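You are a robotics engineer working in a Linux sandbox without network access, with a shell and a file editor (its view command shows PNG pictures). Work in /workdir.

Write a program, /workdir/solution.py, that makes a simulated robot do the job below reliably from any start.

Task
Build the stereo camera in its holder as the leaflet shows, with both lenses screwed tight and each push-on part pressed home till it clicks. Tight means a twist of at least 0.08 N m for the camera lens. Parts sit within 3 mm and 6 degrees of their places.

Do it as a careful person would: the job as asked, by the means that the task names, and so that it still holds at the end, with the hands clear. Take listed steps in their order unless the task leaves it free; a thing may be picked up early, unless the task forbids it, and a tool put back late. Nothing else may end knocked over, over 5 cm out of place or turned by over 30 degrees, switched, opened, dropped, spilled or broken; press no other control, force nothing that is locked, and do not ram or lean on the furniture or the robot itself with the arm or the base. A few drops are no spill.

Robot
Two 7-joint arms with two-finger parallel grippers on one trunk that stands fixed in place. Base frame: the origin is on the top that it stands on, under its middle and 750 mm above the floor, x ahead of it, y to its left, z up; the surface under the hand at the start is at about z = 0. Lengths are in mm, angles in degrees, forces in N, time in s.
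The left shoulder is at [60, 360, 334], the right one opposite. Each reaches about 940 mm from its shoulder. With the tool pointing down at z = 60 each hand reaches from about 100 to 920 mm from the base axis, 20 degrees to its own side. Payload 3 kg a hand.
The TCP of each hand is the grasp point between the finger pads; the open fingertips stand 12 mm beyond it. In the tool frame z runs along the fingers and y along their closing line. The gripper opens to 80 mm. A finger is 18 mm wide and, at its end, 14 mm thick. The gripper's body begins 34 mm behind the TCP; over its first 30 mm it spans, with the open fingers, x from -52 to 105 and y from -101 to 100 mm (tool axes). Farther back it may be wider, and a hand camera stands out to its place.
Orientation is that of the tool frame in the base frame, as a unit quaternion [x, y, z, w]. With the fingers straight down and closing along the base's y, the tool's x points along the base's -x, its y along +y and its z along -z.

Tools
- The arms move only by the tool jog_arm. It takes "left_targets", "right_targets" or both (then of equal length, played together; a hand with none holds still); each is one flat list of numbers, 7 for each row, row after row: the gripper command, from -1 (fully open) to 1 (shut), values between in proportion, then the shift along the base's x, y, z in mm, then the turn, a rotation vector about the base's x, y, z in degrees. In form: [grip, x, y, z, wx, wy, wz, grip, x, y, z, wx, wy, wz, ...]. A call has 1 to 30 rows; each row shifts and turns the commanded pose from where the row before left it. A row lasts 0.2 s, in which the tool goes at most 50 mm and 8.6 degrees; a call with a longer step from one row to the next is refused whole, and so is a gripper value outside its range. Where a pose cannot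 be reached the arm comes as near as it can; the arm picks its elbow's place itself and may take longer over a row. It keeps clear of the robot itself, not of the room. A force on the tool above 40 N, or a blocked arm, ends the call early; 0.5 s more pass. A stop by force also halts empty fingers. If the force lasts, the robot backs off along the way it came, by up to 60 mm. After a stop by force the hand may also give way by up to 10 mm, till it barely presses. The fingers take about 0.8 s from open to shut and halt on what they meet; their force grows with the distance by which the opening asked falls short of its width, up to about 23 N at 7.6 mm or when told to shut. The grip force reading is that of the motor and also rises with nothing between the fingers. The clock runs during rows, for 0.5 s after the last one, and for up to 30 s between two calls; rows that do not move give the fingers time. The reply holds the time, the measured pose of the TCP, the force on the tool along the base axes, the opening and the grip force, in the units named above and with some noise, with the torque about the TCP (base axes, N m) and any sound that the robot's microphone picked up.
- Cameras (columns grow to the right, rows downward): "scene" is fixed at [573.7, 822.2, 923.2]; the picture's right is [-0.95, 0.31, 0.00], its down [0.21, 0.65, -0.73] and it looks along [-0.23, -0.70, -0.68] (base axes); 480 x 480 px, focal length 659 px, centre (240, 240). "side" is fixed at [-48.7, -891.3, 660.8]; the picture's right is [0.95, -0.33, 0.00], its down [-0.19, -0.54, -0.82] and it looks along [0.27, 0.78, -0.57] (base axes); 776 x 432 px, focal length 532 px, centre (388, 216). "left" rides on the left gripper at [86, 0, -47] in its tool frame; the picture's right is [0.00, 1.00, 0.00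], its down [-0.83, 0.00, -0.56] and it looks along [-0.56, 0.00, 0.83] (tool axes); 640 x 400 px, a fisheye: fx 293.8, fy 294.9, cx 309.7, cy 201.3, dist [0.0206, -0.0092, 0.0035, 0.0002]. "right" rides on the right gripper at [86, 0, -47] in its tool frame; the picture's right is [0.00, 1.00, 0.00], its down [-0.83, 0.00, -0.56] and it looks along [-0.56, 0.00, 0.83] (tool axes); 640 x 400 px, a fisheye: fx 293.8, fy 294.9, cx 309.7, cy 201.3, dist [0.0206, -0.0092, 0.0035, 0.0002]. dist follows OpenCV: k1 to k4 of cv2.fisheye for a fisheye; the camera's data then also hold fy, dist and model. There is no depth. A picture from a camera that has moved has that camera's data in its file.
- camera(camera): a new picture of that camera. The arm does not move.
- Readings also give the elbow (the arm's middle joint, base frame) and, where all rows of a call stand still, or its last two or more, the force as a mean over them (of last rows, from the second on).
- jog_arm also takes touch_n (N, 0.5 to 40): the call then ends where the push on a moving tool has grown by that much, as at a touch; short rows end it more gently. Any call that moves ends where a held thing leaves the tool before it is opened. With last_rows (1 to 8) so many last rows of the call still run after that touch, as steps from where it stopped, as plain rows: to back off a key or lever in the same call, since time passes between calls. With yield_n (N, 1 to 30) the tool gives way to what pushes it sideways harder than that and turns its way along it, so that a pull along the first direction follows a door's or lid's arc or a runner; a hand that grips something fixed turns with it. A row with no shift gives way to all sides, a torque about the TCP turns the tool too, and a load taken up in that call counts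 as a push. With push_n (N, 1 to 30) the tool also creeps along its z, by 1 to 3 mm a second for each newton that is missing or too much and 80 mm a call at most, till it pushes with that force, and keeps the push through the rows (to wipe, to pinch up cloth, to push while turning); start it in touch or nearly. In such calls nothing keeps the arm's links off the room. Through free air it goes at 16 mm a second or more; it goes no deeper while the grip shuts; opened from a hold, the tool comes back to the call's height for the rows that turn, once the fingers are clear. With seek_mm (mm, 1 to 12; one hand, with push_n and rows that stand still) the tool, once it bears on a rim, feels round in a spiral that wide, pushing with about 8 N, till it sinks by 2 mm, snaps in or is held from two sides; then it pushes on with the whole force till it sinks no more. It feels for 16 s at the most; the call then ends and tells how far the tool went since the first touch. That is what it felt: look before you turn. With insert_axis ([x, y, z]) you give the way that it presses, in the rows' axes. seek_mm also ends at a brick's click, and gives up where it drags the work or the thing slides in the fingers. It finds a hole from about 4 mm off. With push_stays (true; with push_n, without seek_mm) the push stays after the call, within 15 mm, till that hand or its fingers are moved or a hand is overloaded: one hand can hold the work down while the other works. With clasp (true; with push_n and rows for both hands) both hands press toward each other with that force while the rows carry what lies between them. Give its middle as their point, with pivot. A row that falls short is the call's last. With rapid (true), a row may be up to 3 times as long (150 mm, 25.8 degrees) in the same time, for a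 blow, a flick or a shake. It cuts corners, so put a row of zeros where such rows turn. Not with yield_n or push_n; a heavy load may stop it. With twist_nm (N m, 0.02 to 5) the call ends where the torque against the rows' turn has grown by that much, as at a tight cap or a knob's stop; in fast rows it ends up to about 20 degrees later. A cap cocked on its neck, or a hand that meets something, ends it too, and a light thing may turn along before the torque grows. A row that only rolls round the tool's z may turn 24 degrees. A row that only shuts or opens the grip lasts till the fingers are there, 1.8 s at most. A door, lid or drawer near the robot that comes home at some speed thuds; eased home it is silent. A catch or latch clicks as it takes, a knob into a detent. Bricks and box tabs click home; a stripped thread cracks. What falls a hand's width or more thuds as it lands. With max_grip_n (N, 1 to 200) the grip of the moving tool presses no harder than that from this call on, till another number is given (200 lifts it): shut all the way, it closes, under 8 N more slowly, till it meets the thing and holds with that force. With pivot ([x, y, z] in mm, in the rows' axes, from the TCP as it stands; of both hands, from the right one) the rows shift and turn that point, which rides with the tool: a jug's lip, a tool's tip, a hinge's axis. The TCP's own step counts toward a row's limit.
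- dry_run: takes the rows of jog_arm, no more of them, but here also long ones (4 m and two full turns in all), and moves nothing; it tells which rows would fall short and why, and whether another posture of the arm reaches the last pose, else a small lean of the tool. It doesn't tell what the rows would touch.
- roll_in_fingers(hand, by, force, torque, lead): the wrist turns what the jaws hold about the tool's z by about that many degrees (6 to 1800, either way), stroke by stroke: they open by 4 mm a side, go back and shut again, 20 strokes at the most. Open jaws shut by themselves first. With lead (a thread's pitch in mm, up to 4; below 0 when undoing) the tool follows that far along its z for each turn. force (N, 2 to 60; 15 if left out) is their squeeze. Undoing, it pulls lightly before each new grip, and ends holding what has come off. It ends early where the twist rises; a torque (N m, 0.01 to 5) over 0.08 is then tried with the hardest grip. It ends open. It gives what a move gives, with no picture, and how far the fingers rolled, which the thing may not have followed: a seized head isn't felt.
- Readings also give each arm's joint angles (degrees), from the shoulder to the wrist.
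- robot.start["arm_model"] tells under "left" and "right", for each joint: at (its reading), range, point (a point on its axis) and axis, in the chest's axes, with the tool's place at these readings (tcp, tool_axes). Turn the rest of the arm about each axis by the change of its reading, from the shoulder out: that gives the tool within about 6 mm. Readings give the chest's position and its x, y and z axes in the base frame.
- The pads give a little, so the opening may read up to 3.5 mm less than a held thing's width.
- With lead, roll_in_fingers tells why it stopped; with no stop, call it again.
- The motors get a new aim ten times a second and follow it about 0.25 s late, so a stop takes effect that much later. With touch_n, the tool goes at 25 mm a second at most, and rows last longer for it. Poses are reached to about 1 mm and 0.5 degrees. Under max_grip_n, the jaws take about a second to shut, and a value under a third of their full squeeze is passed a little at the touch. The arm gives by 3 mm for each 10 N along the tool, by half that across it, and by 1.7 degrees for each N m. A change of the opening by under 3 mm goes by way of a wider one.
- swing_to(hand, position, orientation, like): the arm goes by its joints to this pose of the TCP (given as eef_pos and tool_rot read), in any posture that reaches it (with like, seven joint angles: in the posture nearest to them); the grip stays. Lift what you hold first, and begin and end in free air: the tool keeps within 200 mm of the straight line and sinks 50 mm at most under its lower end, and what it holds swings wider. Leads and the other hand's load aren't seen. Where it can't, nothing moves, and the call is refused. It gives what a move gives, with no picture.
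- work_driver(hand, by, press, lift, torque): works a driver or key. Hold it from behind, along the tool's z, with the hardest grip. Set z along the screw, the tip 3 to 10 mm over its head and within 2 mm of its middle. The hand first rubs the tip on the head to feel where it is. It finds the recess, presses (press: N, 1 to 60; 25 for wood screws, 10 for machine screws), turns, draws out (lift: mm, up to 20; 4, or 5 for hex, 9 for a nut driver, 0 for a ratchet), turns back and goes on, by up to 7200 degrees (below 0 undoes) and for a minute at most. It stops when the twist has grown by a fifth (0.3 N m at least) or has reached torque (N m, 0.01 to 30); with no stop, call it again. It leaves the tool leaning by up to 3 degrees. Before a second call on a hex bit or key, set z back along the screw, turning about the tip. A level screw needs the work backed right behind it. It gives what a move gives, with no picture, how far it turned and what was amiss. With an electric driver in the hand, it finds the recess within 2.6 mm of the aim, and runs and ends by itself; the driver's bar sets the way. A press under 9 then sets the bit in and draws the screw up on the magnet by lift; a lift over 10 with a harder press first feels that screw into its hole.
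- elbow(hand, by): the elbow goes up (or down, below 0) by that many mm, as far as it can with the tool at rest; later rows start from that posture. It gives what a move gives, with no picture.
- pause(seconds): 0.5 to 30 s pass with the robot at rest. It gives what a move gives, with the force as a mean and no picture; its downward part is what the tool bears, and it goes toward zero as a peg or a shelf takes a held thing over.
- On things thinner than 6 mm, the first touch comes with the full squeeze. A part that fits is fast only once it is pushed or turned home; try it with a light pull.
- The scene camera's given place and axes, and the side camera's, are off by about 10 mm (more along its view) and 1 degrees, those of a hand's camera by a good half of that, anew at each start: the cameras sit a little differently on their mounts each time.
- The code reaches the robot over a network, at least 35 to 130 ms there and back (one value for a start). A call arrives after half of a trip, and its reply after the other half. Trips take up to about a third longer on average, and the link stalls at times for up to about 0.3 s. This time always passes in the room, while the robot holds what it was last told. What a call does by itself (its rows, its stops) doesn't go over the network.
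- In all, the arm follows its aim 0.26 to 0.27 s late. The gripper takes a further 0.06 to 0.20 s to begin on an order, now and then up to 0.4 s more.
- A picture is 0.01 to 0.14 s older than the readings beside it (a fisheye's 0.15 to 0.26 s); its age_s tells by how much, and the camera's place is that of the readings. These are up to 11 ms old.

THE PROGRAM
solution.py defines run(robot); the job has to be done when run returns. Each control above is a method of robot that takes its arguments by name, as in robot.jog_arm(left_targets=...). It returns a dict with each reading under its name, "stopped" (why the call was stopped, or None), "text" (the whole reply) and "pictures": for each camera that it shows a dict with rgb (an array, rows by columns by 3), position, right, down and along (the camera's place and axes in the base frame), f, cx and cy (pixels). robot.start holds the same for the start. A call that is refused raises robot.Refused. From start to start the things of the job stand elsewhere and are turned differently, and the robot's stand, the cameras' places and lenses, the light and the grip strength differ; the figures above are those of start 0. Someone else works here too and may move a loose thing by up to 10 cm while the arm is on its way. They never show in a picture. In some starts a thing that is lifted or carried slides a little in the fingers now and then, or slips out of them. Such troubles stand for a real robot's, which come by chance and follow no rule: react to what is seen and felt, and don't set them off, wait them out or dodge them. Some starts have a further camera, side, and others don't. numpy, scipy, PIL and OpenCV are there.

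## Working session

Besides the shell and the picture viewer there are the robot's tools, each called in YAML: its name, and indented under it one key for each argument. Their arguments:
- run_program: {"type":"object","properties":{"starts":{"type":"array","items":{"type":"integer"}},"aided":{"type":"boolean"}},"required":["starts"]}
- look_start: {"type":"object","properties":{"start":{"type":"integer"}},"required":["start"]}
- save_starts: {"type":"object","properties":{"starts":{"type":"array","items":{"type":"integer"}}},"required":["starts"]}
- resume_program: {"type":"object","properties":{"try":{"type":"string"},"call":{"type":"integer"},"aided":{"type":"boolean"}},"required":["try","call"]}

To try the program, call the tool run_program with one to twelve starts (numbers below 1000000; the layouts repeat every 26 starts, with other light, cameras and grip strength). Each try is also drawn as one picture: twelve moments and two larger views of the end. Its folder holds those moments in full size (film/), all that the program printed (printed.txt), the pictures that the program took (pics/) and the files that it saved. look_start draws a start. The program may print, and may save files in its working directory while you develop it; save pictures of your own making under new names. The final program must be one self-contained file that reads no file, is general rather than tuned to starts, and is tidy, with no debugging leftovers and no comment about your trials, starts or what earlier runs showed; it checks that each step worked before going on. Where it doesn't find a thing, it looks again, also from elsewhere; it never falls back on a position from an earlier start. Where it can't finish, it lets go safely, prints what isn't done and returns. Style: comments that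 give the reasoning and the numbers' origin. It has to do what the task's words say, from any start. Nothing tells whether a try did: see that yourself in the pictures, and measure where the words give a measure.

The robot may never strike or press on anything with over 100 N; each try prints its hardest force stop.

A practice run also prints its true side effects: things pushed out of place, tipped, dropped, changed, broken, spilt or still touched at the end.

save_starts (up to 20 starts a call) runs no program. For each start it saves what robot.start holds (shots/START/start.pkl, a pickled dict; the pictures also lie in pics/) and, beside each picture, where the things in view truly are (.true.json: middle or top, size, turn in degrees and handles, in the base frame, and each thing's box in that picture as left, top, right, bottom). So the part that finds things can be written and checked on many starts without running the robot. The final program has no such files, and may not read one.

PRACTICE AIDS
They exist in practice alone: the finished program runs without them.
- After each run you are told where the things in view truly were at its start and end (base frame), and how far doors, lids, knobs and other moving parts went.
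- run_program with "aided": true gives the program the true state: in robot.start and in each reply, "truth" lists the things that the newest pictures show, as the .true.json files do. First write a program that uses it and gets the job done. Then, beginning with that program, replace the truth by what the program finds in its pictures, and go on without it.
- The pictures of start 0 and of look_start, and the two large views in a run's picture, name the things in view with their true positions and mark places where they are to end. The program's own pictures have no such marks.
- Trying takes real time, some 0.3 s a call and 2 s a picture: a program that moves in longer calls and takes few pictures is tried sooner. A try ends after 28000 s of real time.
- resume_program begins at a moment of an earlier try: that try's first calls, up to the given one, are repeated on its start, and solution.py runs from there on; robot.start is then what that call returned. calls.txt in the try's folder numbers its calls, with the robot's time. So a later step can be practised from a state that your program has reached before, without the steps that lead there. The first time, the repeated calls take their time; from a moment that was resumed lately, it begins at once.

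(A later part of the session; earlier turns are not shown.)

```bash
cd /workdir && ls src dev && wc -l src/* && cat dev/final.sh dev/mk.sh
```

```text
dev:
base.py
calls.py
cam0.py
crop.py
data.py
dims.py
drops.py
exp.py
final.sh
final_035.py
last.sh
lib.py
mk.sh
mode.py
mont.py
mount0.pkl
ov.py
par0.pkl
par1.pkl
probe_exp.py
relview.py
run_exp.py
run_job.py
run_survey.py
run_x.py
scene.py
show.py
spy.py
src_026
src_028
src_030b
src_032
src_034
src_old
summ.sh
sv.py
t1.py
t10.py
t11.py
t12.py
t13.py
t2.py
t3.py
t4.py
t5.py
t6.py
t7.py
t8.py
t9.py
tab.py
tamper.py
truth.py
vfar.py
vloc.py
vplan.py
vrescue.py
vslide.py
vstray.py
vunw.py
vwalls.py
vwalls2.py
why.py

src:
00_head.txt
10_geometry.py
20_shapes.py
25_parts.py
30_vision.py
35_finding.py
37_fallen.py
40_hand.py
50_bench.py
60_routes.py
70_survey.py
72_search.py
75_plan.py
77_rescue.py
80_job.py
    10 src/00_head.txt
    79 src/10_geometry.py
   132 src/20_shapes.py
   126 src/25_parts.py
   183 src/30_vision.py
   168 src/35_finding.py
    66 src/37_fallen.py
   164 src/40_hand.py
   112 src/50_bench.py
   111 src/60_routes.py
   232 src/70_survey.py
   116 src/72_search.py
   252 src/75_plan.py
   195 src/77_rescue.py
   357 src/80_job.py
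  2303 total
#!/bin/bash
cd /workdir; { cat src/00_head.txt; for f in src/[0-8]*.py; do grep -v '#DBG' $f; echo; echo; done; printf 'def run(robot):\n    Builder(robot).build()\n'; } > solution.py; python -c "import solution"; grep -n 'say(\|fmt(' solution.py; wc solution.py
#!/bin/bash
cd /workdir; { for f in src/[0-8]*.py; do cat $f; echo; echo; done; cat dev/spy.py -; } > solution.py
```

```bash
cd /workdir && cat src/80_job.py
```

```text
# ---------------------------------------------------------------------------------------------
# Handling the parts
# ---------------------------------------------------------------------------------------------

SEEN = 0.4                  # the share of its edges that a part shows at least, if it is where it is sought
PRESSES = (6, 10, 14, 20)   # N; catches take at about 6 N, and parts begin to slide in the fingers at 23 N
PITCH, THREAD = 1.0, 1080.0 # the lens goes in by 1 mm a turn, for three turns
TWIST = 0.14                # N m; well over the 0.08 asked for, well under what a fine thread bears
# Where a marker's stem is tried, in mm from the aim; its hole takes it from about 1 mm off.
PROBES = [(radius * math.cos(angle), radius * math.sin(angle)) for radius, count in ((0, 1), (1.2, 6), (2.4, 10))
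          for angle in np.arange(count) * 2 * math.pi / count]
MOST_MOVES = 150            # the job has 20 moves, and up to twice as many with detours
MOST_LEGS = 12              # to stand a fallen part up; three are enough if nothing goes wrong
MOST_TROUBLES, MOST_REPEATS = 8, 3      # since the last part was fitted: of any kind, and of the same


def fit_in_hand(shot, kind, guess, freedom=2.0):
    """A held part's pose in the tool frame, and the share of its edges that fit. It can slide in the pads' plane."""
    def slid(u):
        return pose(u[0], u[1], u[2], ry=u[3]) @ guess

    found, share = fit([Sighting(shot, kind.shape)], lambda u: [inverse(shot.mount) @ slid(u)],
                       [freedom, 0.3, freedom, 1.5 * freedom])
    return slid(found), share


def probe(hand, goal, entry):
    """Sets a stem down at one spot after another till it sinks. Dragged over the rim, it would tilt in the fingers."""
    for x, y in PROBES:
        hand.follow([shifted(hand.tool, z=goal[2, 3] + entry + 3 - hand.tool[2, 3])], 10)
        hand.home_in(shifted(goal, x, y, entry + 3), 0.5)
        hand.feel_toward(shifted(hand.tool, z=-8), 5, 2.0)
        if hand.tool[2, 3] - goal[2, 3] < entry - 3:
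            say('PROBE in at', x, y)  #DBG
            return
    raise Trouble("a tracking marker doesn't find its hole")


def lower(hand, goal, kind, entry):
    """Lowers the held part till the tool is at `goal`; `entry` above that it meets its pins, peg or hole.
    Returns how far above the goal it stays."""
    def gap():
        return hand.tool[2, 3] - goal[2, 3]

    hand.home_in(shifted(goal, z=entry + 12), 1.0, 0.3 if kind is COVER else 0.7)
    # Each stage of the descent makes good the sideways error that the one before has left.
    for height in (entry + 7, entry + 3):
        hand.feel_toward(shifted(goal, z=height), 5)
    if kind is MARKER and entry:
        probe(hand, goal, entry)
    stalls = 0
    while gap() > 2 and stalls < 4 and not hand.latched:
        before = gap()
        guided = math.hypot(*hand.force[:2]) > 2.5 or stalls or kind is MARKER      # then the hole knows best
        aim = shifted(hand.tool, z=-before) if guided else goal
        if hand.feel_toward(shifted(aim, z=max(before - 14, -2)), 5, 3.0) and before - gap() < 1:
            stalls += 1
            if stalls == 2 and gap() > 2 and entry and kind is not MARKER and not hand.latched:
                hand.seek(4)
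                hand.jog([[hand.command, 0, 0, 0, *turn_between(hand.tool, goal)]])      # that may have tilted the tool
    say('sunk gap %.2f' % gap(), 'off', (hand.tool - goal)[:2, 3], 'stalls', stalls)  #DBG
    return gap()


def press_home(hand, forces=PRESSES):
    """Presses harder and harder till the catch is heard, and no more: further pressing can spring it."""
    for force in forces:
        if not hand.latched:
            hand.feel_toward(shifted(hand.tool, z=-8), force, 1.5)
    return hand.latched


class Builder:
    def __init__(self, robot):
        self.bench = Bench(robot)
        self.planner, self.search = Planner(self.bench), Search(self.bench)
        self.troubles = []      # since the last part was fitted
        self.pick = None        # the stance from which the last part was taken
        self.stance = None      # the stance that a hand is in, or on its way to
        self.sought_at = []     # the spots where a lost thing seemed to be, but wasn't seen from close by

    def locate(self, shot, thing):
        """Where the picture shows a part that should be near its place, and the share of its edges that fit."""
        for turn in (0,) if thing.kind.round else (0, 20, -20):     # it may have turned as it was set down
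            place, share = settle([shot], thing.kind, thing.place @ pose(rz=turn), 8, self.bench.screens(thing))
            say('locate', thing.kind.name, place[:2, 3], 'moved', place[:2, 3] - thing.place[:2, 3], 'yaw %.1f share %.2f' % (yaw_of(place), share))  #DBG
            if not turn or share > best[1]:
                best = place, share
            if share > 0.7:
                break
        return best

    def pick_up(self, thing, stance):
        """Shuts the fingers on a part. Returns False if it isn't quite where the stance was chosen for."""
        hand, kind, place = stance.hand, thing.kind, stance.place
        self.pick = self.stance = stance
        hand.aim_opening(stance.opening)
        self.bench.travel(hand, shifted(stance.tool, z=HOVER), then=stance.leeway)
        if not thing.astray and not thing.seated:
            thing.place, share = self.locate(hand.look(), thing)
            off = apart(thing.place, place)
            if share < (SEEN if off < 4 else 0.6):
                thing.place = place
                thing.astray = not thing.as_supplied
                self.bench.phantoms.append(Thing(kind, place))
                raise Trouble(f"the {kind.name} is no longer where it was")
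            if off > 4 or abs(wrap(yaw_of(thing.place) - yaw_of(place))) > 6:
                return False
            # This look and the earlier ones are about equally good, and err in different ways.
            thing.place = place = shifted(thing.place, *(place - thing.place)[:3, 3] * 0.5 * (off < 3))
        goal = place @ stance.grasp.tool
        if hand.feel_toward(shifted(goal, z=25), 6, 5) or hand.feel_toward(shifted(goal, z=0.5), 6, 5):
            raise Trouble(f"the fingers met something on their way down to the {kind.name}")
        hand.home_in(goal, 1.0)
        hand.set_opening(0)
        # The pads give by up to 3.5 mm, and a part taken askew may turn square.
        least = min(kind.size) - 6 if stance.grasp.askew else stance.grasp.width - 4.5
        if not least < hand.opening < stance.grasp.width + 2:
            hand.set_opening(stance.opening)
            raise Trouble(f"the fingers didn't close on the {kind.name}")
        # Across the fingers it is they that set the part, more exactly than a picture tells.
        planned = inverse(stance.grasp.tool)
        thing.held = shifted(planned, *(inverse(hand.tool) @ place - planned)[:3, 3] * (1, 0, 1))
        thing.looked, share = fit_in_hand(hand.look(), kind, thing.held, 3.0 if thing.astray else 2.0)
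        say('bias', (thing.looked @ inverse(thing.held))[:3, 3], turn_between(thing.held, thing.looked), 'share %.2f' % share)  #DBG
        if thing.astray and share > 0.6:        # it may have shifted as the pads squared it
            thing.held = thing.looked
        thing.width, hand.latched = hand.opening, False
        return True

    def check_load(self, hand, thing, shot):
        """Sees how the part sits in the fingers now: it may have slid."""
        if hand.opening < thing.width - 5:
            raise Trouble(f"the {thing.kind.name} is no longer between the fingers")
        down = -hand.tool[2, :3]
        slides = np.array([pose(*(sunk * down + aside * np.cross(down, (0, 1, 0))), ry=pitch)
                           for sunk in range(25) for aside in range(-4, 5) for pitch in (-8, 0, 8)])
        scores = Sighting(shot, thing.kind.shape).search(inverse(shot.mount) @ thing.looked,
                                                         inverse(thing.looked) @ slides @ thing.looked, 1.0)
        looked, share = fit_in_hand(shot, thing.kind, slides[scores.argmax()] @ thing.looked)
        sunk, unmoved = (looked - thing.looked)[:3, 3] @ down, fit_in_hand(shot, thing.kind, thing.looked, 0.05)[1]
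        say('load', (looked - thing.looked)[:3, 3], turn_between(thing.looked, looked), 'sunk %.1f share %.2f unmoved %.2f' % (sunk, share, unmoved))  #DBG
        # Another background alone shifts a small part's fit by up to 2 mm; a slide is larger, and goes downward.
        if share > unmoved + 0.25 and (sunk > 2.4 or thing.kind is COVER):
            say('SLID', sunk)  #DBG
            thing.held, thing.looked = looked @ inverse(thing.looked) @ thing.held, looked

    def refit(self, shot, thing):
        """How the camera's body, which has some play in its holder, is shifted from where it was thought to be."""
        body = next((t for t in self.bench.things if t.kind is COVER and t.seated), self.bench.holder)
        screens = self.bench.screens(body) + [(thing.kind.shape, shot.tool @ thing.held)]
        found, share = fit([Sighting(shot, body.kind.shape, screens)],
                           lambda u: [inverse(shot.camera) @ body.place @ pose(u[0], u[1], u[2], rz=u[3])],
                           [0.7, 0.7, 0.3, 0.2], (3.0, 2.0, 1.5))
        say('refit', body.kind.name, found, 'share %.2f' % share)  #DBG
        return body.place @ pose(found[0], found[1], rz=found[3]) @ inverse(body.place) if share > SEEN else np.eye(4)

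    def aim(self, thing, put):
        """The tool's pose for a stance, made good for how the part sits in the fingers."""
        return put.tool @ inverse(thing.held @ self.pick.grasp.tool)

    def let_go(self, thing, opening):
        hand = self.pick.hand
        thing.held, hand.latched = None, False      # from now on a pop is news
        hand.set_opening(opening)
        hand.follow([shifted(hand.tool, z=HOVER)], 25)

    def fit_in(self, thing, put):
        hand, kind, step = put.hand, thing.kind, STEP_OF[thing.kind]
        self.bench.travel(hand, shifted(self.aim(thing, put), z=step.entry + HEADROOM), thing, put.leeway)
        shot = hand.look()
        self.check_load(hand, thing, shot)
        shift = self.refit(shot, thing)
        goal = shift @ self.aim(thing, put)
        if lower(hand, goal, kind, step.entry) > 1.5 and kind is not LENS and not step.clicks:
            hand.feel_toward(shifted(hand.tool, z=-8), PRESSES[2], 1.5)
        if step.clicks and not press_home(hand):
            raise Trouble(f"the {kind.name} doesn't click")
        gap = hand.tool[2, 3] - goal[2, 3]
        say('clicks', int(hand.latched))  #DBG
        if gap > 3 and not hand.latched:
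            raise Trouble(f"the {kind.name} stays {gap:.0f} mm above its seat")
        thing.place, thing.seated, thing.astray = shift @ put.place, True, False
        thing.fast = hand.latched and step.clicks
        self.let_go(thing, put.opening)
        shot = hand.look()
        found, share = fit([Sighting(shot, kind.shape, self.bench.screens(thing))],
                           lambda u: [inverse(shot.camera) @ thing.place @ pose(*u)], [0.4, 0.4, 3, 2, 2, 2])
        say('SEATED', kind.name, 'gap %.2f' % gap, found, 'share %.2f' % share)  #DBG
        if share < 0.5 or abs(found[2]) > 3.5 or math.hypot(found[3], found[4]) > 5:
            self.bench.lose(thing)
            raise Trouble(f"the {kind.name} doesn't look seated")
        self.troubles = []

    def put_down(self, thing, put):
        self.bench.travel(put.hand, shifted(self.aim(thing, put), z=HEADROOM + 8), thing, put.leeway)
        self.check_load(put.hand, thing, put.hand.look())
        lower(put.hand, self.aim(thing, put), thing.kind, 0)
        thing.place = put.place
        self.let_go(thing, put.opening)
        if thing.astray:
            self.bench.lose(thing)
            if not self.search.examine(thing, (put.place @ thing.kind.middle)[:3, 3], laid=True):
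                raise Trouble(f"the {thing.kind.name} didn't stay where it was put")

    def carry_out(self, thing, plan):
        """Carries out the first leg of a plan."""
        say('PLAN', thing.kind.name, thing.place[:2, 3], ' > '.join(map(fmt, plan[1:])), plan[2].place[:2, 3])  #DBG
        if self.pick_up(thing, plan[1]):
            self.stance = put = plan[2]
            if any(np.allclose(put.place[:, 3], seat[:, 3]) for seat in self.bench.seats(STEP_OF[thing.kind])):
                self.fit_in(thing, put)
                thing.seated = len(plan) == 3
            else:
                self.put_down(thing, put)

    def screw_tight(self, lens):
        stance, stroke = self.planner.screwing_stance(lens)
        hand, stops, self.stance = stance.hand, 0, stance
        say('SCREW', fmt(stance), stroke)  #DBG

        def roll(by):
            hand.aim_opening(stance.opening)
            hand.follow([stance.tool @ pose(rz=max(0, -by))])
            hand.home_in(stance.tool @ pose(rz=max(0, -by)), 0.8)
            lead = math.copysign(PITCH, by)
            hand.note(hand.robot.roll_in_fingers(hand=hand.name, by=by, force=15, torque=TWIST, lead=lead))
            lens.turned += math.copysign(float(re.search(r"fingers rolled: -?([\d.]+)", hand.reply["text"])[1]), by)
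            return "twist" in hand.reply["text"]

        hand.aim_opening(stance.opening)
        self.bench.travel(hand, shifted(stance.tool, z=HOVER))
        if hand.feel_toward(shifted(stance.tool, z=0.5), 6, 5):
            raise Trouble("the fingers met something on their way down to the camera lens")
        most = lens.turned + 1.6 * THREAD
        while stops < 2 and lens.turned < most:     # the second stop shows that the first wasn't a jolt
            stops = stops + 1 if roll(stroke) else 0
        say('SCREWED', lens.turned, stops)  #DBG
        lens.fast, turned = stops == 2 and lens.turned > 0.8 * THREAD, lens.turned
        while stops == 2 and not lens.fast and lens.turned > -60 and not roll(-stroke):
            pass        # a thread that binds early has started crooked, and is undone
        hand.aim_opening(stance.opening)
        hand.follow([shifted(hand.tool, z=HOVER)], 25)
        if not lens.fast:
            lens.turned = max(0.0, lens.turned)
            self.bench.lose(lens)       # a close look will tell whether it sits in its mount at all
            raise Trouble(f"a camera lens isn't tight after {turned:.0f} degrees")
        lens.place = shifted(lens.place, z=-PITCH * THREAD / 360)

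    def mend_catch(self):
        """A catch may have let go. Presses the parts that can be reached, newest first, till one snaps."""
        for step in STEPS[::-1]:
            for thing in [t for t in self.bench.things if t.kind is step.kind and t.seated and step.clicks]:
                square = [grasp for grasp in grasps(thing.kind) if not grasp.askew]
                for pick in self.planner.best_holds(self.planner.picks(thing, square), 1):
                    self.pick_up(thing, pick)
                    snapped = press_home(pick.hand, PRESSES[:2])
                    self.let_go(thing, pick.opening)
                    if snapped:
                        return

    def next_move(self):
        """Does what is to be done next; tells whether there was anything."""
        bench, planner = self.bench, self.planner
        step = next((step for step in STEPS if bench.empty_seats(step)), None)
        slack = [t for t in bench.things if t.kind is LENS and t.seated and not t.fast]
        # A marker can't be stood up anywhere but in its hole, so it lies till its turn comes.
        strays = [t for t in bench.things if t.astray and (t.kind is not MARKER or step.kind is MARKER)]
        if any(hand.sprung for hand in bench.hands):
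            for hand in bench.hands:
                hand.sprung = False
            self.mend_catch()
        elif strays:
            stray = max(strays, key=lambda t: t.kind.shape.lowest(t.place))
            stray.legs += 1
            if stray.legs > MOST_LEGS:
                raise Trouble(f"the fallen {stray.kind.name} can't be brought to stand")
            self.carry_out(*Rescue(planner, stray).next_move())
        elif bench.lost:
            move = planner.uncover(self.sought_at)
            if move:
                self.carry_out(*move)
            raise Trouble(f"the {bench.lost[0].kind.name} isn't to be found")
        elif slack:
            self.screw_tight(slack[0])
        elif step:
            seats = bench.empty_seats(step)
            # With the lenses the camera grows tall, so whatever it would shut in is moved before the first of them.
            early = planner.room_ahead() if step.kind is LENS and len(seats) == 2 else None
            self.carry_out(*(early or planner.next_move(step.kind, seats)))
        else:
            bench.park_both()
        return bool(strays or slack or step) or any(hand.sprung for hand in bench.hands)

    def put_back(self, thing):
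        """Takes the held part back to where it came from, or else sets it down where it is."""
        hand, step = self.pick.hand, STEP_OF[thing.kind]
        goal = self.aim(thing, self.pick)
        try:
            if apart(goal, hand.tool) > 3:
                hand.follow([shifted(hand.tool, z=step.entry + HEADROOM)], 10)       # straight off its pins
                self.bench.retreat(hand, thing)
                self.bench.travel(hand, shifted(goal, z=HOVER), thing)
                lower(hand, goal, thing.kind, 0 if thing.astray or not thing.kind.stands_at else 10)
        except Trouble:
            thing.astray = True
        hand.feel_toward(shifted(hand.tool, z=-hand.tool[2, 3]), 4)
        if thing.astray:
            thing.place = hand.tool @ thing.held
        self.let_go(thing, self.pick.opening)

    def free_hands(self):
        for thing in [t for t in self.bench.things if t.held is not None]:
            hand = self.pick.hand
            if hand.opening < thing.width - 5:
                thing.place, self.stance = hand.tool @ thing.held, None
                self.bench.lose(thing)
            else:
                self.put_back(thing)
        for hand in self.bench.hands:
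            self.bench.retreat(hand)

    def build(self):
        """Works till all is done. After any trouble it frees the hands and looks the bench over again."""
        in_doubt = True
        for _ in range(MOST_MOVES):
            try:
                if in_doubt and self.troubles:
                    self.free_hands()
                    if self.stance:
                        self.stance.hand.mishaps.append(self.stance.tool)
                self.stance = None
                if in_doubt:
                    self.sought_at = self.search.find_lost(self.bench.survey())
                in_doubt = False
                if not self.next_move():
                    print("The stereo camera is built.")
                    return
            except Exception as trouble:        # a refused call or a fit that breaks down calls for the same cure
                print(f"{type(trouble).__name__}: {trouble}.")
                say('TROUBLE', trouble, '' if isinstance(trouble, Trouble) else traceback.format_exc())  #DBG
                self.troubles.append(str(trouble))
                in_doubt = True
                if len(self.troubles) > MOST_TROUBLES or self.troubles.count(str(trouble)) > MOST_REPEATS:
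                    break
        self.give_up()

    def give_up(self):
        try:
            self.free_hands()
        except Exception as trouble:
            print(f"The hands aren't both at rest: {trouble}.")
        for step in STEPS:
            done = sum(t.kind is step.kind and t.seated and (t.fast or t.kind is not LENS) for t in self.bench.things)
            if done < len(step.seats):
                print(f"Not done: {step.kind.name} ({done} of {len(step.seats)} fitted).")
        say('GAVE UP')  #DBG
```

```bash
cd /workdir && cat src/00_head.txt src/10_geometry.py src/25_parts.py src/30_vision.py
```

```text
"""Builds the stereo camera in its holder, in the leaflet's order.

Both hand cameras look the bench over from high up and are calibrated on the holder. Parts are found by
their colours and placed exactly by fitting the edges of their shapes. For each part the planner chooses
a hand and a grasp that have room both where it lies and at its seat, if need be by way of a spare place.
Parts are lowered by touch, push-on parts are pressed till their click is heard, and the lenses are turned
till the twist rises. Every step is checked. After any trouble the hands are freed and the bench is looked
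over again, and a part that has fallen is sought and stood up.
"""

import collections
import contextlib
import copy
import functools
import itertools
import math
import re
from dataclasses import dataclass, replace

import cv2
import numpy as np
from scipy.ndimage import grey_opening, minimum_filter1d
from scipy.spatial.transform import Rotation


# ---------------------------------------------------------------------------------------------
# Poses (4 x 4 matrices; mm and degrees throughout)
# ---------------------------------------------------------------------------------------------

def pose(x=0.0, y=0.0, z=0.0, rx=0.0, ry=0.0, rz=0.0):
    """A shift, and a turn given as a rotation vector."""
    m = np.eye(4)
    m[:3, :3] = cv2.Rodrigues(np.radians(np.array([rx, ry, rz], float)))[0]
    m[:3, 3] = x, y, z
    return m


def inverse(m):
    out = np.eye(4)
    out[:3, :3] = m[:3, :3].T
    out[:3, 3] = -m[:3, :3].T @ m[:3, 3]
    return out


def carry(m, points):
    return np.asarray(points, float) @ m[:3, :3].T + m[:3, 3]


def shifted(m, x=0.0, y=0.0, z=0.0):
    """The same pose, moved along the base axes."""
    out = m.copy()
    out[:3, 3] += x, y, z
    return out


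def turn_between(a, b):
    """The rotation vector, about the base axes, that takes pose a to pose b."""
    return Rotation.from_matrix(b[:3, :3] @ a[:3, :3].T).as_rotvec(degrees=True)


def yaw_of(m):
    """The heading of a pose, read from its y axis, which a tool pointing down shares with the base."""
    return math.degrees(math.atan2(-m[0, 1], m[1, 1]))


def tilt_of(m):
    """0 for a part that stands upright, 180 for one that is upside down."""
    return math.degrees(math.acos(np.clip(m[2, 2], -1, 1)))


def tip_of(tool):
    return math.degrees(math.atan2(tool[2, 0], -tool[2, 2]))


def wrap(angle, period=360.0):
    return (angle + period / 2) % period - period / 2


def apart(a, b):
    """The distance between two poses, seen from above."""
    return math.hypot(a[0, 3] - b[0, 3], a[1, 3] - b[1, 3])


def tool_down(x, y, z, yaw=0.0, tip=0.0):
    """Fingers down; at yaw 0 the camera trails toward the robot. A tip swings the fingers toward
    the camera's side, so that the hand leans the other way and the camera rises."""
    return pose(x, y, z, rz=yaw) @ pose(ry=180.0 + tip)


# ---------------------------------------------------------------------------------------------
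# The kit. Sizes were measured in close pictures; x runs along the camera's long side.
# ---------------------------------------------------------------------------------------------

def holder_shape():
    """The screwed-down board, its four fences and the camera's back; the origin is on the table."""
    shape = Shape(3.0).box(324, 92, 0, 12, edges="").box(270, 58, 12, 19.5, edges="top")
    shape.frame(258.4, 46.1, 26.8).frame(258.4, 46.1, 19.6)
    shape.box(34.4, 10.1, 20, 26.3, edges="top").frame(35.8, 11.7, 19.6)
    for i in (1, -1):
        shape.box(250.8, 11.7, 12, 16.6, y=35.5 * i, edges="top").box(11.6, 58.7, 12, 16.6, x=141.6 * i, edges="top")
        shape.box(264, 3, 20, 26.8, y=24.55 * i, edges="").box(3, 52, 20, 26.8, x=130.7 * i, edges="")
        for j in (1, -1):
            shape.drum(5, 20, 45, 75 * i, 14.5 * j, edges="sides").ring(7.2, 12.5, 157.3 * i, 29.5 * j)
    return shape


def processor_shape():
    shape = Shape().box(53.7, 39.7, 0, 11.4).drum(7.9, 11.4, 18.5, edges="sides foot").ring(5, 19.5)
    for i in (1, -1):
        shape.frame(6.1, 8.1, 11.4, 21 * i, 12 * i).frame(6.1, 8.1, 11.4, 21 * i, -4 * i)
    return shape


def sensor_shape():
    shape = Shape().box(37.8, 39.9, 0, 10.7).frame(16.3, 16.3, 10.7).frame(11.6, 11.6, 10.7)
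    for y, z in itertools.product((14.5, -14.5), (0, 10.7)):
        shape.ring(5.9, z, y=y)
    return shape


def mount_shape():
    shape = Shape().box(38, 40, 0, 11.4).drum(21.5, 11.4, 16.6, edges="top foot").ring(17.1, 16.6).ring(17.1, 0)
    for y, z in itertools.product((14.5, -14.5), (0, 11.4)):
        shape.ring(5.9, z, y=y)
    return shape


def lens_shape():
    return Shape(1.5).drum(16, 0, 8, edges="sides foot").drum(25.7, 8.3, 41.3).ring(25.7, 19.6).ring(25.7, 22)


def cover_shape():
    shape = Shape(3.0).box(270, 58, 0, 35.8).ring(20.4, 35.8)
    for i in (1, -1):
        shape.drum(34, 35.8, 39.6, 75 * i, edges="top foot").ring(29.1, 39.6, 75 * i)
        shape.drum(10, 35.8, 41.7, 32 * i, edges="sides foot").ring(6.5, 43.2, 32 * i)
        shape.ring(6.4, 35.8, 121 * i, 17).ring(6.4, 35.8, 121 * i, -17)
    return shape


def marker_shape():
    return Shape(1.5).drum(5.6, 0, 10, edges="sides").drum(13.7, 10, 22, edges="sides foot").ball(15.8, 28.7)


# Colours as tints (see Shot) less the table's: that way the light and the camera's cast drop out.
WHITE, GREY, BLACK = (0.25, -0.11, 0.22), (-0.72, -0.12, 0.29), (-1.2, -0.12, 0.22)
GREEN, BLUE, RED = (-0.66, -0.69, -0.1), (-0.25, -0.45, 0.65), (-0.6, 0.48, 0.0)
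ORANGE, YELLOW, HOLLOW = (-0.3, 0.29, -0.23), (-0.2, 0.04, -0.33), (-1.1, 0.0, 0.0)


@dataclass(frozen=True, eq=False)
class Kind:
    name: str
    shape: Shape
    size: tuple                 # length, width, height
    face: float                 # the height at which `patches` lie
    patches: tuple              # (colour, outer, inner): a number is a circle's diameter, a pair a rectangle
    grip: float = 0.0           # the TCP's usual height over the underside while it is held
    shallow: float = 0.0        # the fingertips reach down at least to this height
    stands_at: float = 0.0      # the underside's height as supplied: lenses and markers stand in a rack

    @property
    def round(self):
        return self.size[0] == self.size[1]

    @property
    def colour(self):
        """What most of its surface shows."""
        return YELLOW if self is LAMP else self.patches[0][0]

    @property
    def middle(self):
        """The middle of what has that colour."""
        return pose(z=self.shape.balls[0][0] if self.shape.balls else self.size[2] / 2)


HOLDER = Kind("holder", holder_shape(), (324, 92, 46), 20, ((GREY, (266, 54), 0),))
PROCESSOR = Kind("processor module", processor_shape(), (54, 40, 20), 11, ((GREEN, (52, 38), 10),), 14.5, 6.5)
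PROJECTOR = Kind("pattern projector", Shape(1.5).drum(17.6, 0, 32.8).ring(11.6, 34.1).ring(8.6, 0), (18, 18, 34), 30,
                 ((RED, 18, 10),), 24, 20)
SINK = Kind("heat sink", Shape().drum(31.9, 0, 13.8).ring(19, 13.8).ring(19, 0), (32, 32, 14), 14,
            ((ORANGE, 31, 20), (HOLLOW, 14, 0)), 14.5, 8)
SENSOR = Kind("image sensor", sensor_shape(), (38, 40, 11), 11, ((BLUE, (36, 38), (18, 18)),), 14.5, 5.5)
MOUNT = Kind("lens mount", mount_shape(), (38, 40, 17), 12, ((WHITE, (36, 38), 22), (HOLLOW, 13, 0)), 14.5, 6.5)
LENS = Kind("camera lens", lens_shape(), (26, 26, 42), 36, ((BLACK, 26, 14),), 32, 28, 8)
COVER = Kind("camera cover", cover_shape(), (270, 58, 43), 36, ((WHITE, (266, 54), 24), (HOLLOW, 14, 0)), 36, 29)
LAMP = Kind("work lamp", Shape(1.5).drum(21.8, 0, 17.1, edges="sides foot").ring(16, 18.1).ring(10.6, 0),
            (22, 22, 18), 18, ((WHITE, 13, 0), (YELLOW, 24, 18)), 14.5, 9.5)
HOOD = Kind("lens hood", Shape().drum(41.7, 0, 29.8).ring(35.4, 29.8).ring(35.4, 0), (42, 42, 30), 30,
            ((ORANGE, 42, 35),), 22, 19)
MARKER = Kind("tracking marker", marker_shape(), (16, 16, 37), 30, ((WHITE, 14, 0),), 29, 21, 6)


@dataclass(frozen=True)
class Step:
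    """One step of the leaflet. Heights are those of the part's underside, over the table."""
    kind: Kind
    seats: tuple                # x and y in the holder's frame
    z: float                    # once it is home
    entry: float                # how far above that it first meets its pins, peg or hole
    clicks: bool = False


MIDDLE, EYES = ((0, 0),), ((75, 0), (-75, 0))
STEPS = (Step(PROCESSOR, MIDDLE, 20, 7, clicks=True),
         Step(PROJECTOR, MIDDLE, 31.5, 9, clicks=True),
         Step(SINK, MIDDLE, 31.7, 34),
         Step(SENSOR, EYES, 20, 27),
         Step(MOUNT, EYES, 31, 16),
         Step(LENS, EYES, 43, 5),
         Step(COVER, MIDDLE, 20, 62, clicks=True),
         Step(LAMP, ((32, 0), (-32, 0)), 56, 7, clicks=True),
         Step(HOOD, EYES, 56, 26, clicks=True),
         Step(MARKER, ((121, 17), (121, -17), (-121, 17), (-121, -17)), 46, 10))
STEP_OF = {step.kind: step for step in STEPS}
# ---------------------------------------------------------------------------------------------
# Pictures, and fitting shapes to them
# ---------------------------------------------------------------------------------------------

# The hand camera in the tool frame, as the robot's description gives it (34.25 degrees of slant).
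CAMERA_IN_TOOL = pose(86.0, 0.0, -47.0, ry=-34.25) @ pose(rz=90.0)
FISHEYE_FIELD = 60.0        # degrees off the axis; the picture's corners are black from about 62 on
WIDE_FIT = (8.0, 6.0, 4.0, 3.0, 2.0, 1.5)       # how far edges are sought in each round of a fit, in pixels
EDGE_CONTRAST = 2.5         # grey levels per pixel that count as an edge, above the grain


def finger_shape(opening):
    """What the fingers hide, in the tool frame: the pads and the links that slant away above them."""
    shape = Shape()
    for side in (1, -1):
        shape.box(18, 15, -13, 12, y=side * (opening / 2 + 7.5), edges="")
        shape.box(22, 40, -45, -7, y=side * (opening / 2 + 23), edges="")
    return shape


class Shot:
    """One picture of a hand camera, with the tool's pose and the camera's seat on the tool."""

    def __init__(self, picture, tool, mount, opening):
        self.tool, self.mount, self.fingers = tool, mount, finger_shape(opening)
        self.focal = np.float32([picture["f"], picture["fy"]])
        self.centre = np.float32([picture["cx"], picture["cy"]])
        self.dist = np.float32(picture["dist"])
        smooth = cv2.GaussianBlur(picture["rgb"].astype(np.float32), (0, 0), 0.7)
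        # Tones serve for edges: brightness and two colour differences, scaled to a common exposure.
        gain = np.float32(170.0 / max(60.0, np.percentile(smooth[::4, ::4].mean(2), 80)))
        self.tones = gain * smooth @ np.float32([[0.33, 0.7, -0.4], [0.34, -0.7, -0.4], [0.33, 0.0, 0.8]])
        # Tints serve for colours: the logarithms of brightness, red over green and blue over green.
        self.tints = np.log(smooth + 6) @ np.float32([[1 / 3, 1, 0], [1 / 3, -1, -1], [1 / 3, 0, 1]])
        rows, columns = smooth.shape[:2]
        coarse = np.dstack(np.meshgrid(np.arange(2.0, columns, 4), np.arange(2.0, rows, 4)))
        far = carry(inverse(tool), self.camera[:3, 3] + 500 * self.rays(coarse)).reshape(-1, 3)
        free = self.shows(coarse) & ~self.fingers.hides(far, mount[:3, 3], 5).reshape(coarse.shape[:2])
        self.free = cv2.resize(free.astype(np.float32), (columns, rows))
        self.table = None           # the table's tint; the hand that took the picture fills it in

    @property
    def camera(self):
        return self.tool @ self.mount

    def blurred(self, pixels):
        return cv2.GaussianBlur(self.tones, (0, 0), pixels)

    def _spread(self, angle):
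        k, square = self.dist, angle * angle
        return 1 + square * (k[0] + square * (k[1] + square * (k[2] + square * k[3])))

    def pixels(self, points):
        """Where points, given in the camera's frame, fall in the picture."""
        radius = np.hypot(points[..., 0], points[..., 1]) + 1e-9
        angle = np.arctan2(radius, points[..., 2])
        return points[..., :2] * (angle * self._spread(angle) / radius)[..., None] * self.focal + self.centre

    def project(self, points):
        return self.pixels(carry(inverse(self.camera), points))

    def rays(self, pixels):
        """The directions, in the base frame, that pixels look along."""
        flat = (np.asarray(pixels, float) - self.centre) / self.focal
        reach = np.linalg.norm(flat, axis=-1) + 1e-9
        angle = reach
        for _ in range(4):
            angle = reach / self._spread(angle)
        rays = np.concatenate([flat * (np.sin(angle) / reach)[..., None], np.cos(angle)[..., None]], -1)
        return rays @ self.camera[:3, :3].T

    def tints_at(self, points):
        """The tints at an array of points (two leading axes), and a weight that is 0 where the picture
        doesn't show them and falls to a half at 20 degrees off the vertical."""
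        sight = (points - self.camera[:3, 3]).astype(np.float32)
        pixels = self.pixels(sight @ self.camera[:3, :3].astype(np.float32))
        steep = (sight[..., 2] ** 2 / np.einsum("ijk,ijk->ij", sight, sight)) ** 6
        return sample(self.tints, pixels), steep * (sample(self.free, pixels) > 0.9)

    def shows(self, pixels, margin=4):
        rows, columns = self.tones.shape[:2]
        x, y = pixels[..., 0], pixels[..., 1]
        round_part = np.linalg.norm((pixels - self.centre) / self.focal, axis=-1) < math.radians(FISHEYE_FIELD)
        return round_part & (x > margin) & (x < columns - 1 - margin) & (y > margin) & (y < rows - 1 - margin)


def sample(image, pixels):
    """The image at an array of pixel places (two leading axes), interpolated."""
    return cv2.remap(image, np.ascontiguousarray(pixels, np.float32), None, cv2.INTER_LINEAR,
                     borderMode=cv2.BORDER_REPLICATE)


class Sighting:
    """A shape as one picture should show it. Screens are (shape, pose) pairs that may stand before it."""

    def __init__(self, shot, shape, screens=()):
        self.shot, self.shape, self.screens = shot, shape, screens

    def unhidden(self, points, seen):
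        """Which of the shape's points the camera sees, with the shape at pose `seen` in its frame."""
        shot = self.shot
        in_camera = carry(seen, points)
        free = shot.shows(shot.pixels(in_camera)) & ~self.shape.hides(points, inverse(seen)[:3, 3])
        free &= ~shot.fingers.hides(carry(shot.mount, in_camera), shot.mount[:3, 3], 0.5)
        for shape, place in self.screens:
            to_screen = inverse(place) @ shot.camera
            free &= ~shape.hides(carry(to_screen, in_camera), to_screen[:3, 3], 0.3)
        return free

    def outline(self, seen):
        """The visible edge points, their pixels and their normals in the picture."""
        points, tangents = self.shape.edges(inverse(seen)[:3, 3])
        free = self.unhidden(points, seen)
        points, tangents = points[free], tangents[free]
        pixels = self.shot.pixels(carry(seen, points))
        along = self.shot.pixels(carry(seen, points + 0.1 * tangents)) - pixels
        along /= np.linalg.norm(along, axis=1, keepdims=True) + 1e-9
        return points, pixels, np.c_[-along[:, 1], along[:, 0]]

    def match(self, seen, reach):
        """For each edge point, the picture's edge within `reach` pixels across it, and a weight."""
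        points, pixels, normals = self.outline(seen)
        if not len(points):
            return points, pixels, normals, np.zeros(0)
        steps = np.arange(-reach - 1.0, reach + 1.01, 0.5)
        across = pixels[:, None] + steps[None, :, None] * normals[:, None]
        along = np.c_[normals[:, 1], -normals[:, 0]][:, None]
        profile = sum(sample(self.shot.tones, across + k * along) for k in (-1.0, 0.0, 1.0)) / 3
        slope = np.linalg.norm(profile[:, 2:] - profile[:, :-2], axis=2)
        before, here, after, steps = slope[:, :-2], slope[:, 1:-1], slope[:, 2:], steps[2:-2]
        peak = (here >= before) & (here > after) & (here > EDGE_CONTRAST)
        # Near edges are preferred to strong ones, or a bold neighbour would draw the fit away.
        best = np.argmax(peak * np.sqrt(here) * np.exp(-(steps / reach) ** 2), axis=1)
        pick = np.arange(len(points)), best
        bend = np.minimum(before[pick] - 2 * here[pick] + after[pick], -1e-6)
        offset = steps[best] + 0.25 * np.clip((before[pick] - after[pick]) / bend, -1, 1)
        return points, pixels + offset[:, None] * normals, normals, peak[pick] * np.minimum(here[pick] / 10.0, 1.0)

    def search(self, seen, moves, apart_by):
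        """How well the outline lies on the picture's edges after each of these moves (in the shape's frame).
        The picture is blurred to suit moves that are that many mm apart."""
        blur = max(1.0, round(1.2 * apart_by * self.shot.focal[0] / np.linalg.norm(seen[:3, 3])) / 2)
        points, pixels, normals = self.outline(seen)
        if len(points) < 8:
            return np.zeros(len(moves))
        stride = 1 + len(points) // 160
        points, normals = points[::stride], normals[::stride].astype(np.float32)
        moved = seen @ moves
        pixels = self.shot.pixels(points @ moved[:, :3, :3].transpose(0, 2, 1) + moved[:, None, :3, 3])
        tones = self.shot.blurred(blur)
        step = np.linalg.norm(sample(tones, pixels + blur * normals) - sample(tones, pixels - blur * normals), axis=2)
        return (step / (step + 20.0) * self.shot.shows(pixels)).mean(1)


def fit(sightings, seen_at, spread, reaches=(4.0, 3.0, 2.0, 1.5)):
    """Finds the unknowns that lay all outlines on the pictures' edges.

    seen_at(unknowns) gives each sighting's pose in its camera's frame. The unknowns start at 0 and are
    expected within `spread`. Returns them, and the share of the visible edge points that found an edge.
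    """
    unknowns, prior = np.zeros(len(spread)), np.diag(1.0 / np.square(spread))
    for reach in reaches:
        matches = [s.match(seen, reach) for s, seen in zip(sightings, seen_at(unknowns))]
        strength = np.concatenate([m[3] for m in matches])
        if len(strength) < 8:
            return unknowns, 0.0

        def misses(values):
            return np.concatenate([((s.shot.pixels(carry(seen, points)) - found) * normals).sum(1) for
                                   s, seen, (points, found, normals, _) in zip(sightings, seen_at(values), matches)])

        miss = misses(unknowns)
        slopes = np.array([(misses(unknowns + step) - miss) / 0.01 for step in 0.01 * np.eye(len(spread))]).T
        change = np.zeros(len(spread))
        for _ in range(6):
            weight = strength / (1 + ((miss + slopes @ change) / (0.3 * reach)) ** 2)
            normal = slopes.T @ (slopes * weight[:, None]) + prior
            change = -np.linalg.solve(normal, slopes.T @ (weight * miss) + prior @ unknowns)
        unknowns = unknowns + change
    return unknowns, float(np.mean((strength > 0) & (np.abs(miss + slopes @ change) < 1.0)))
```

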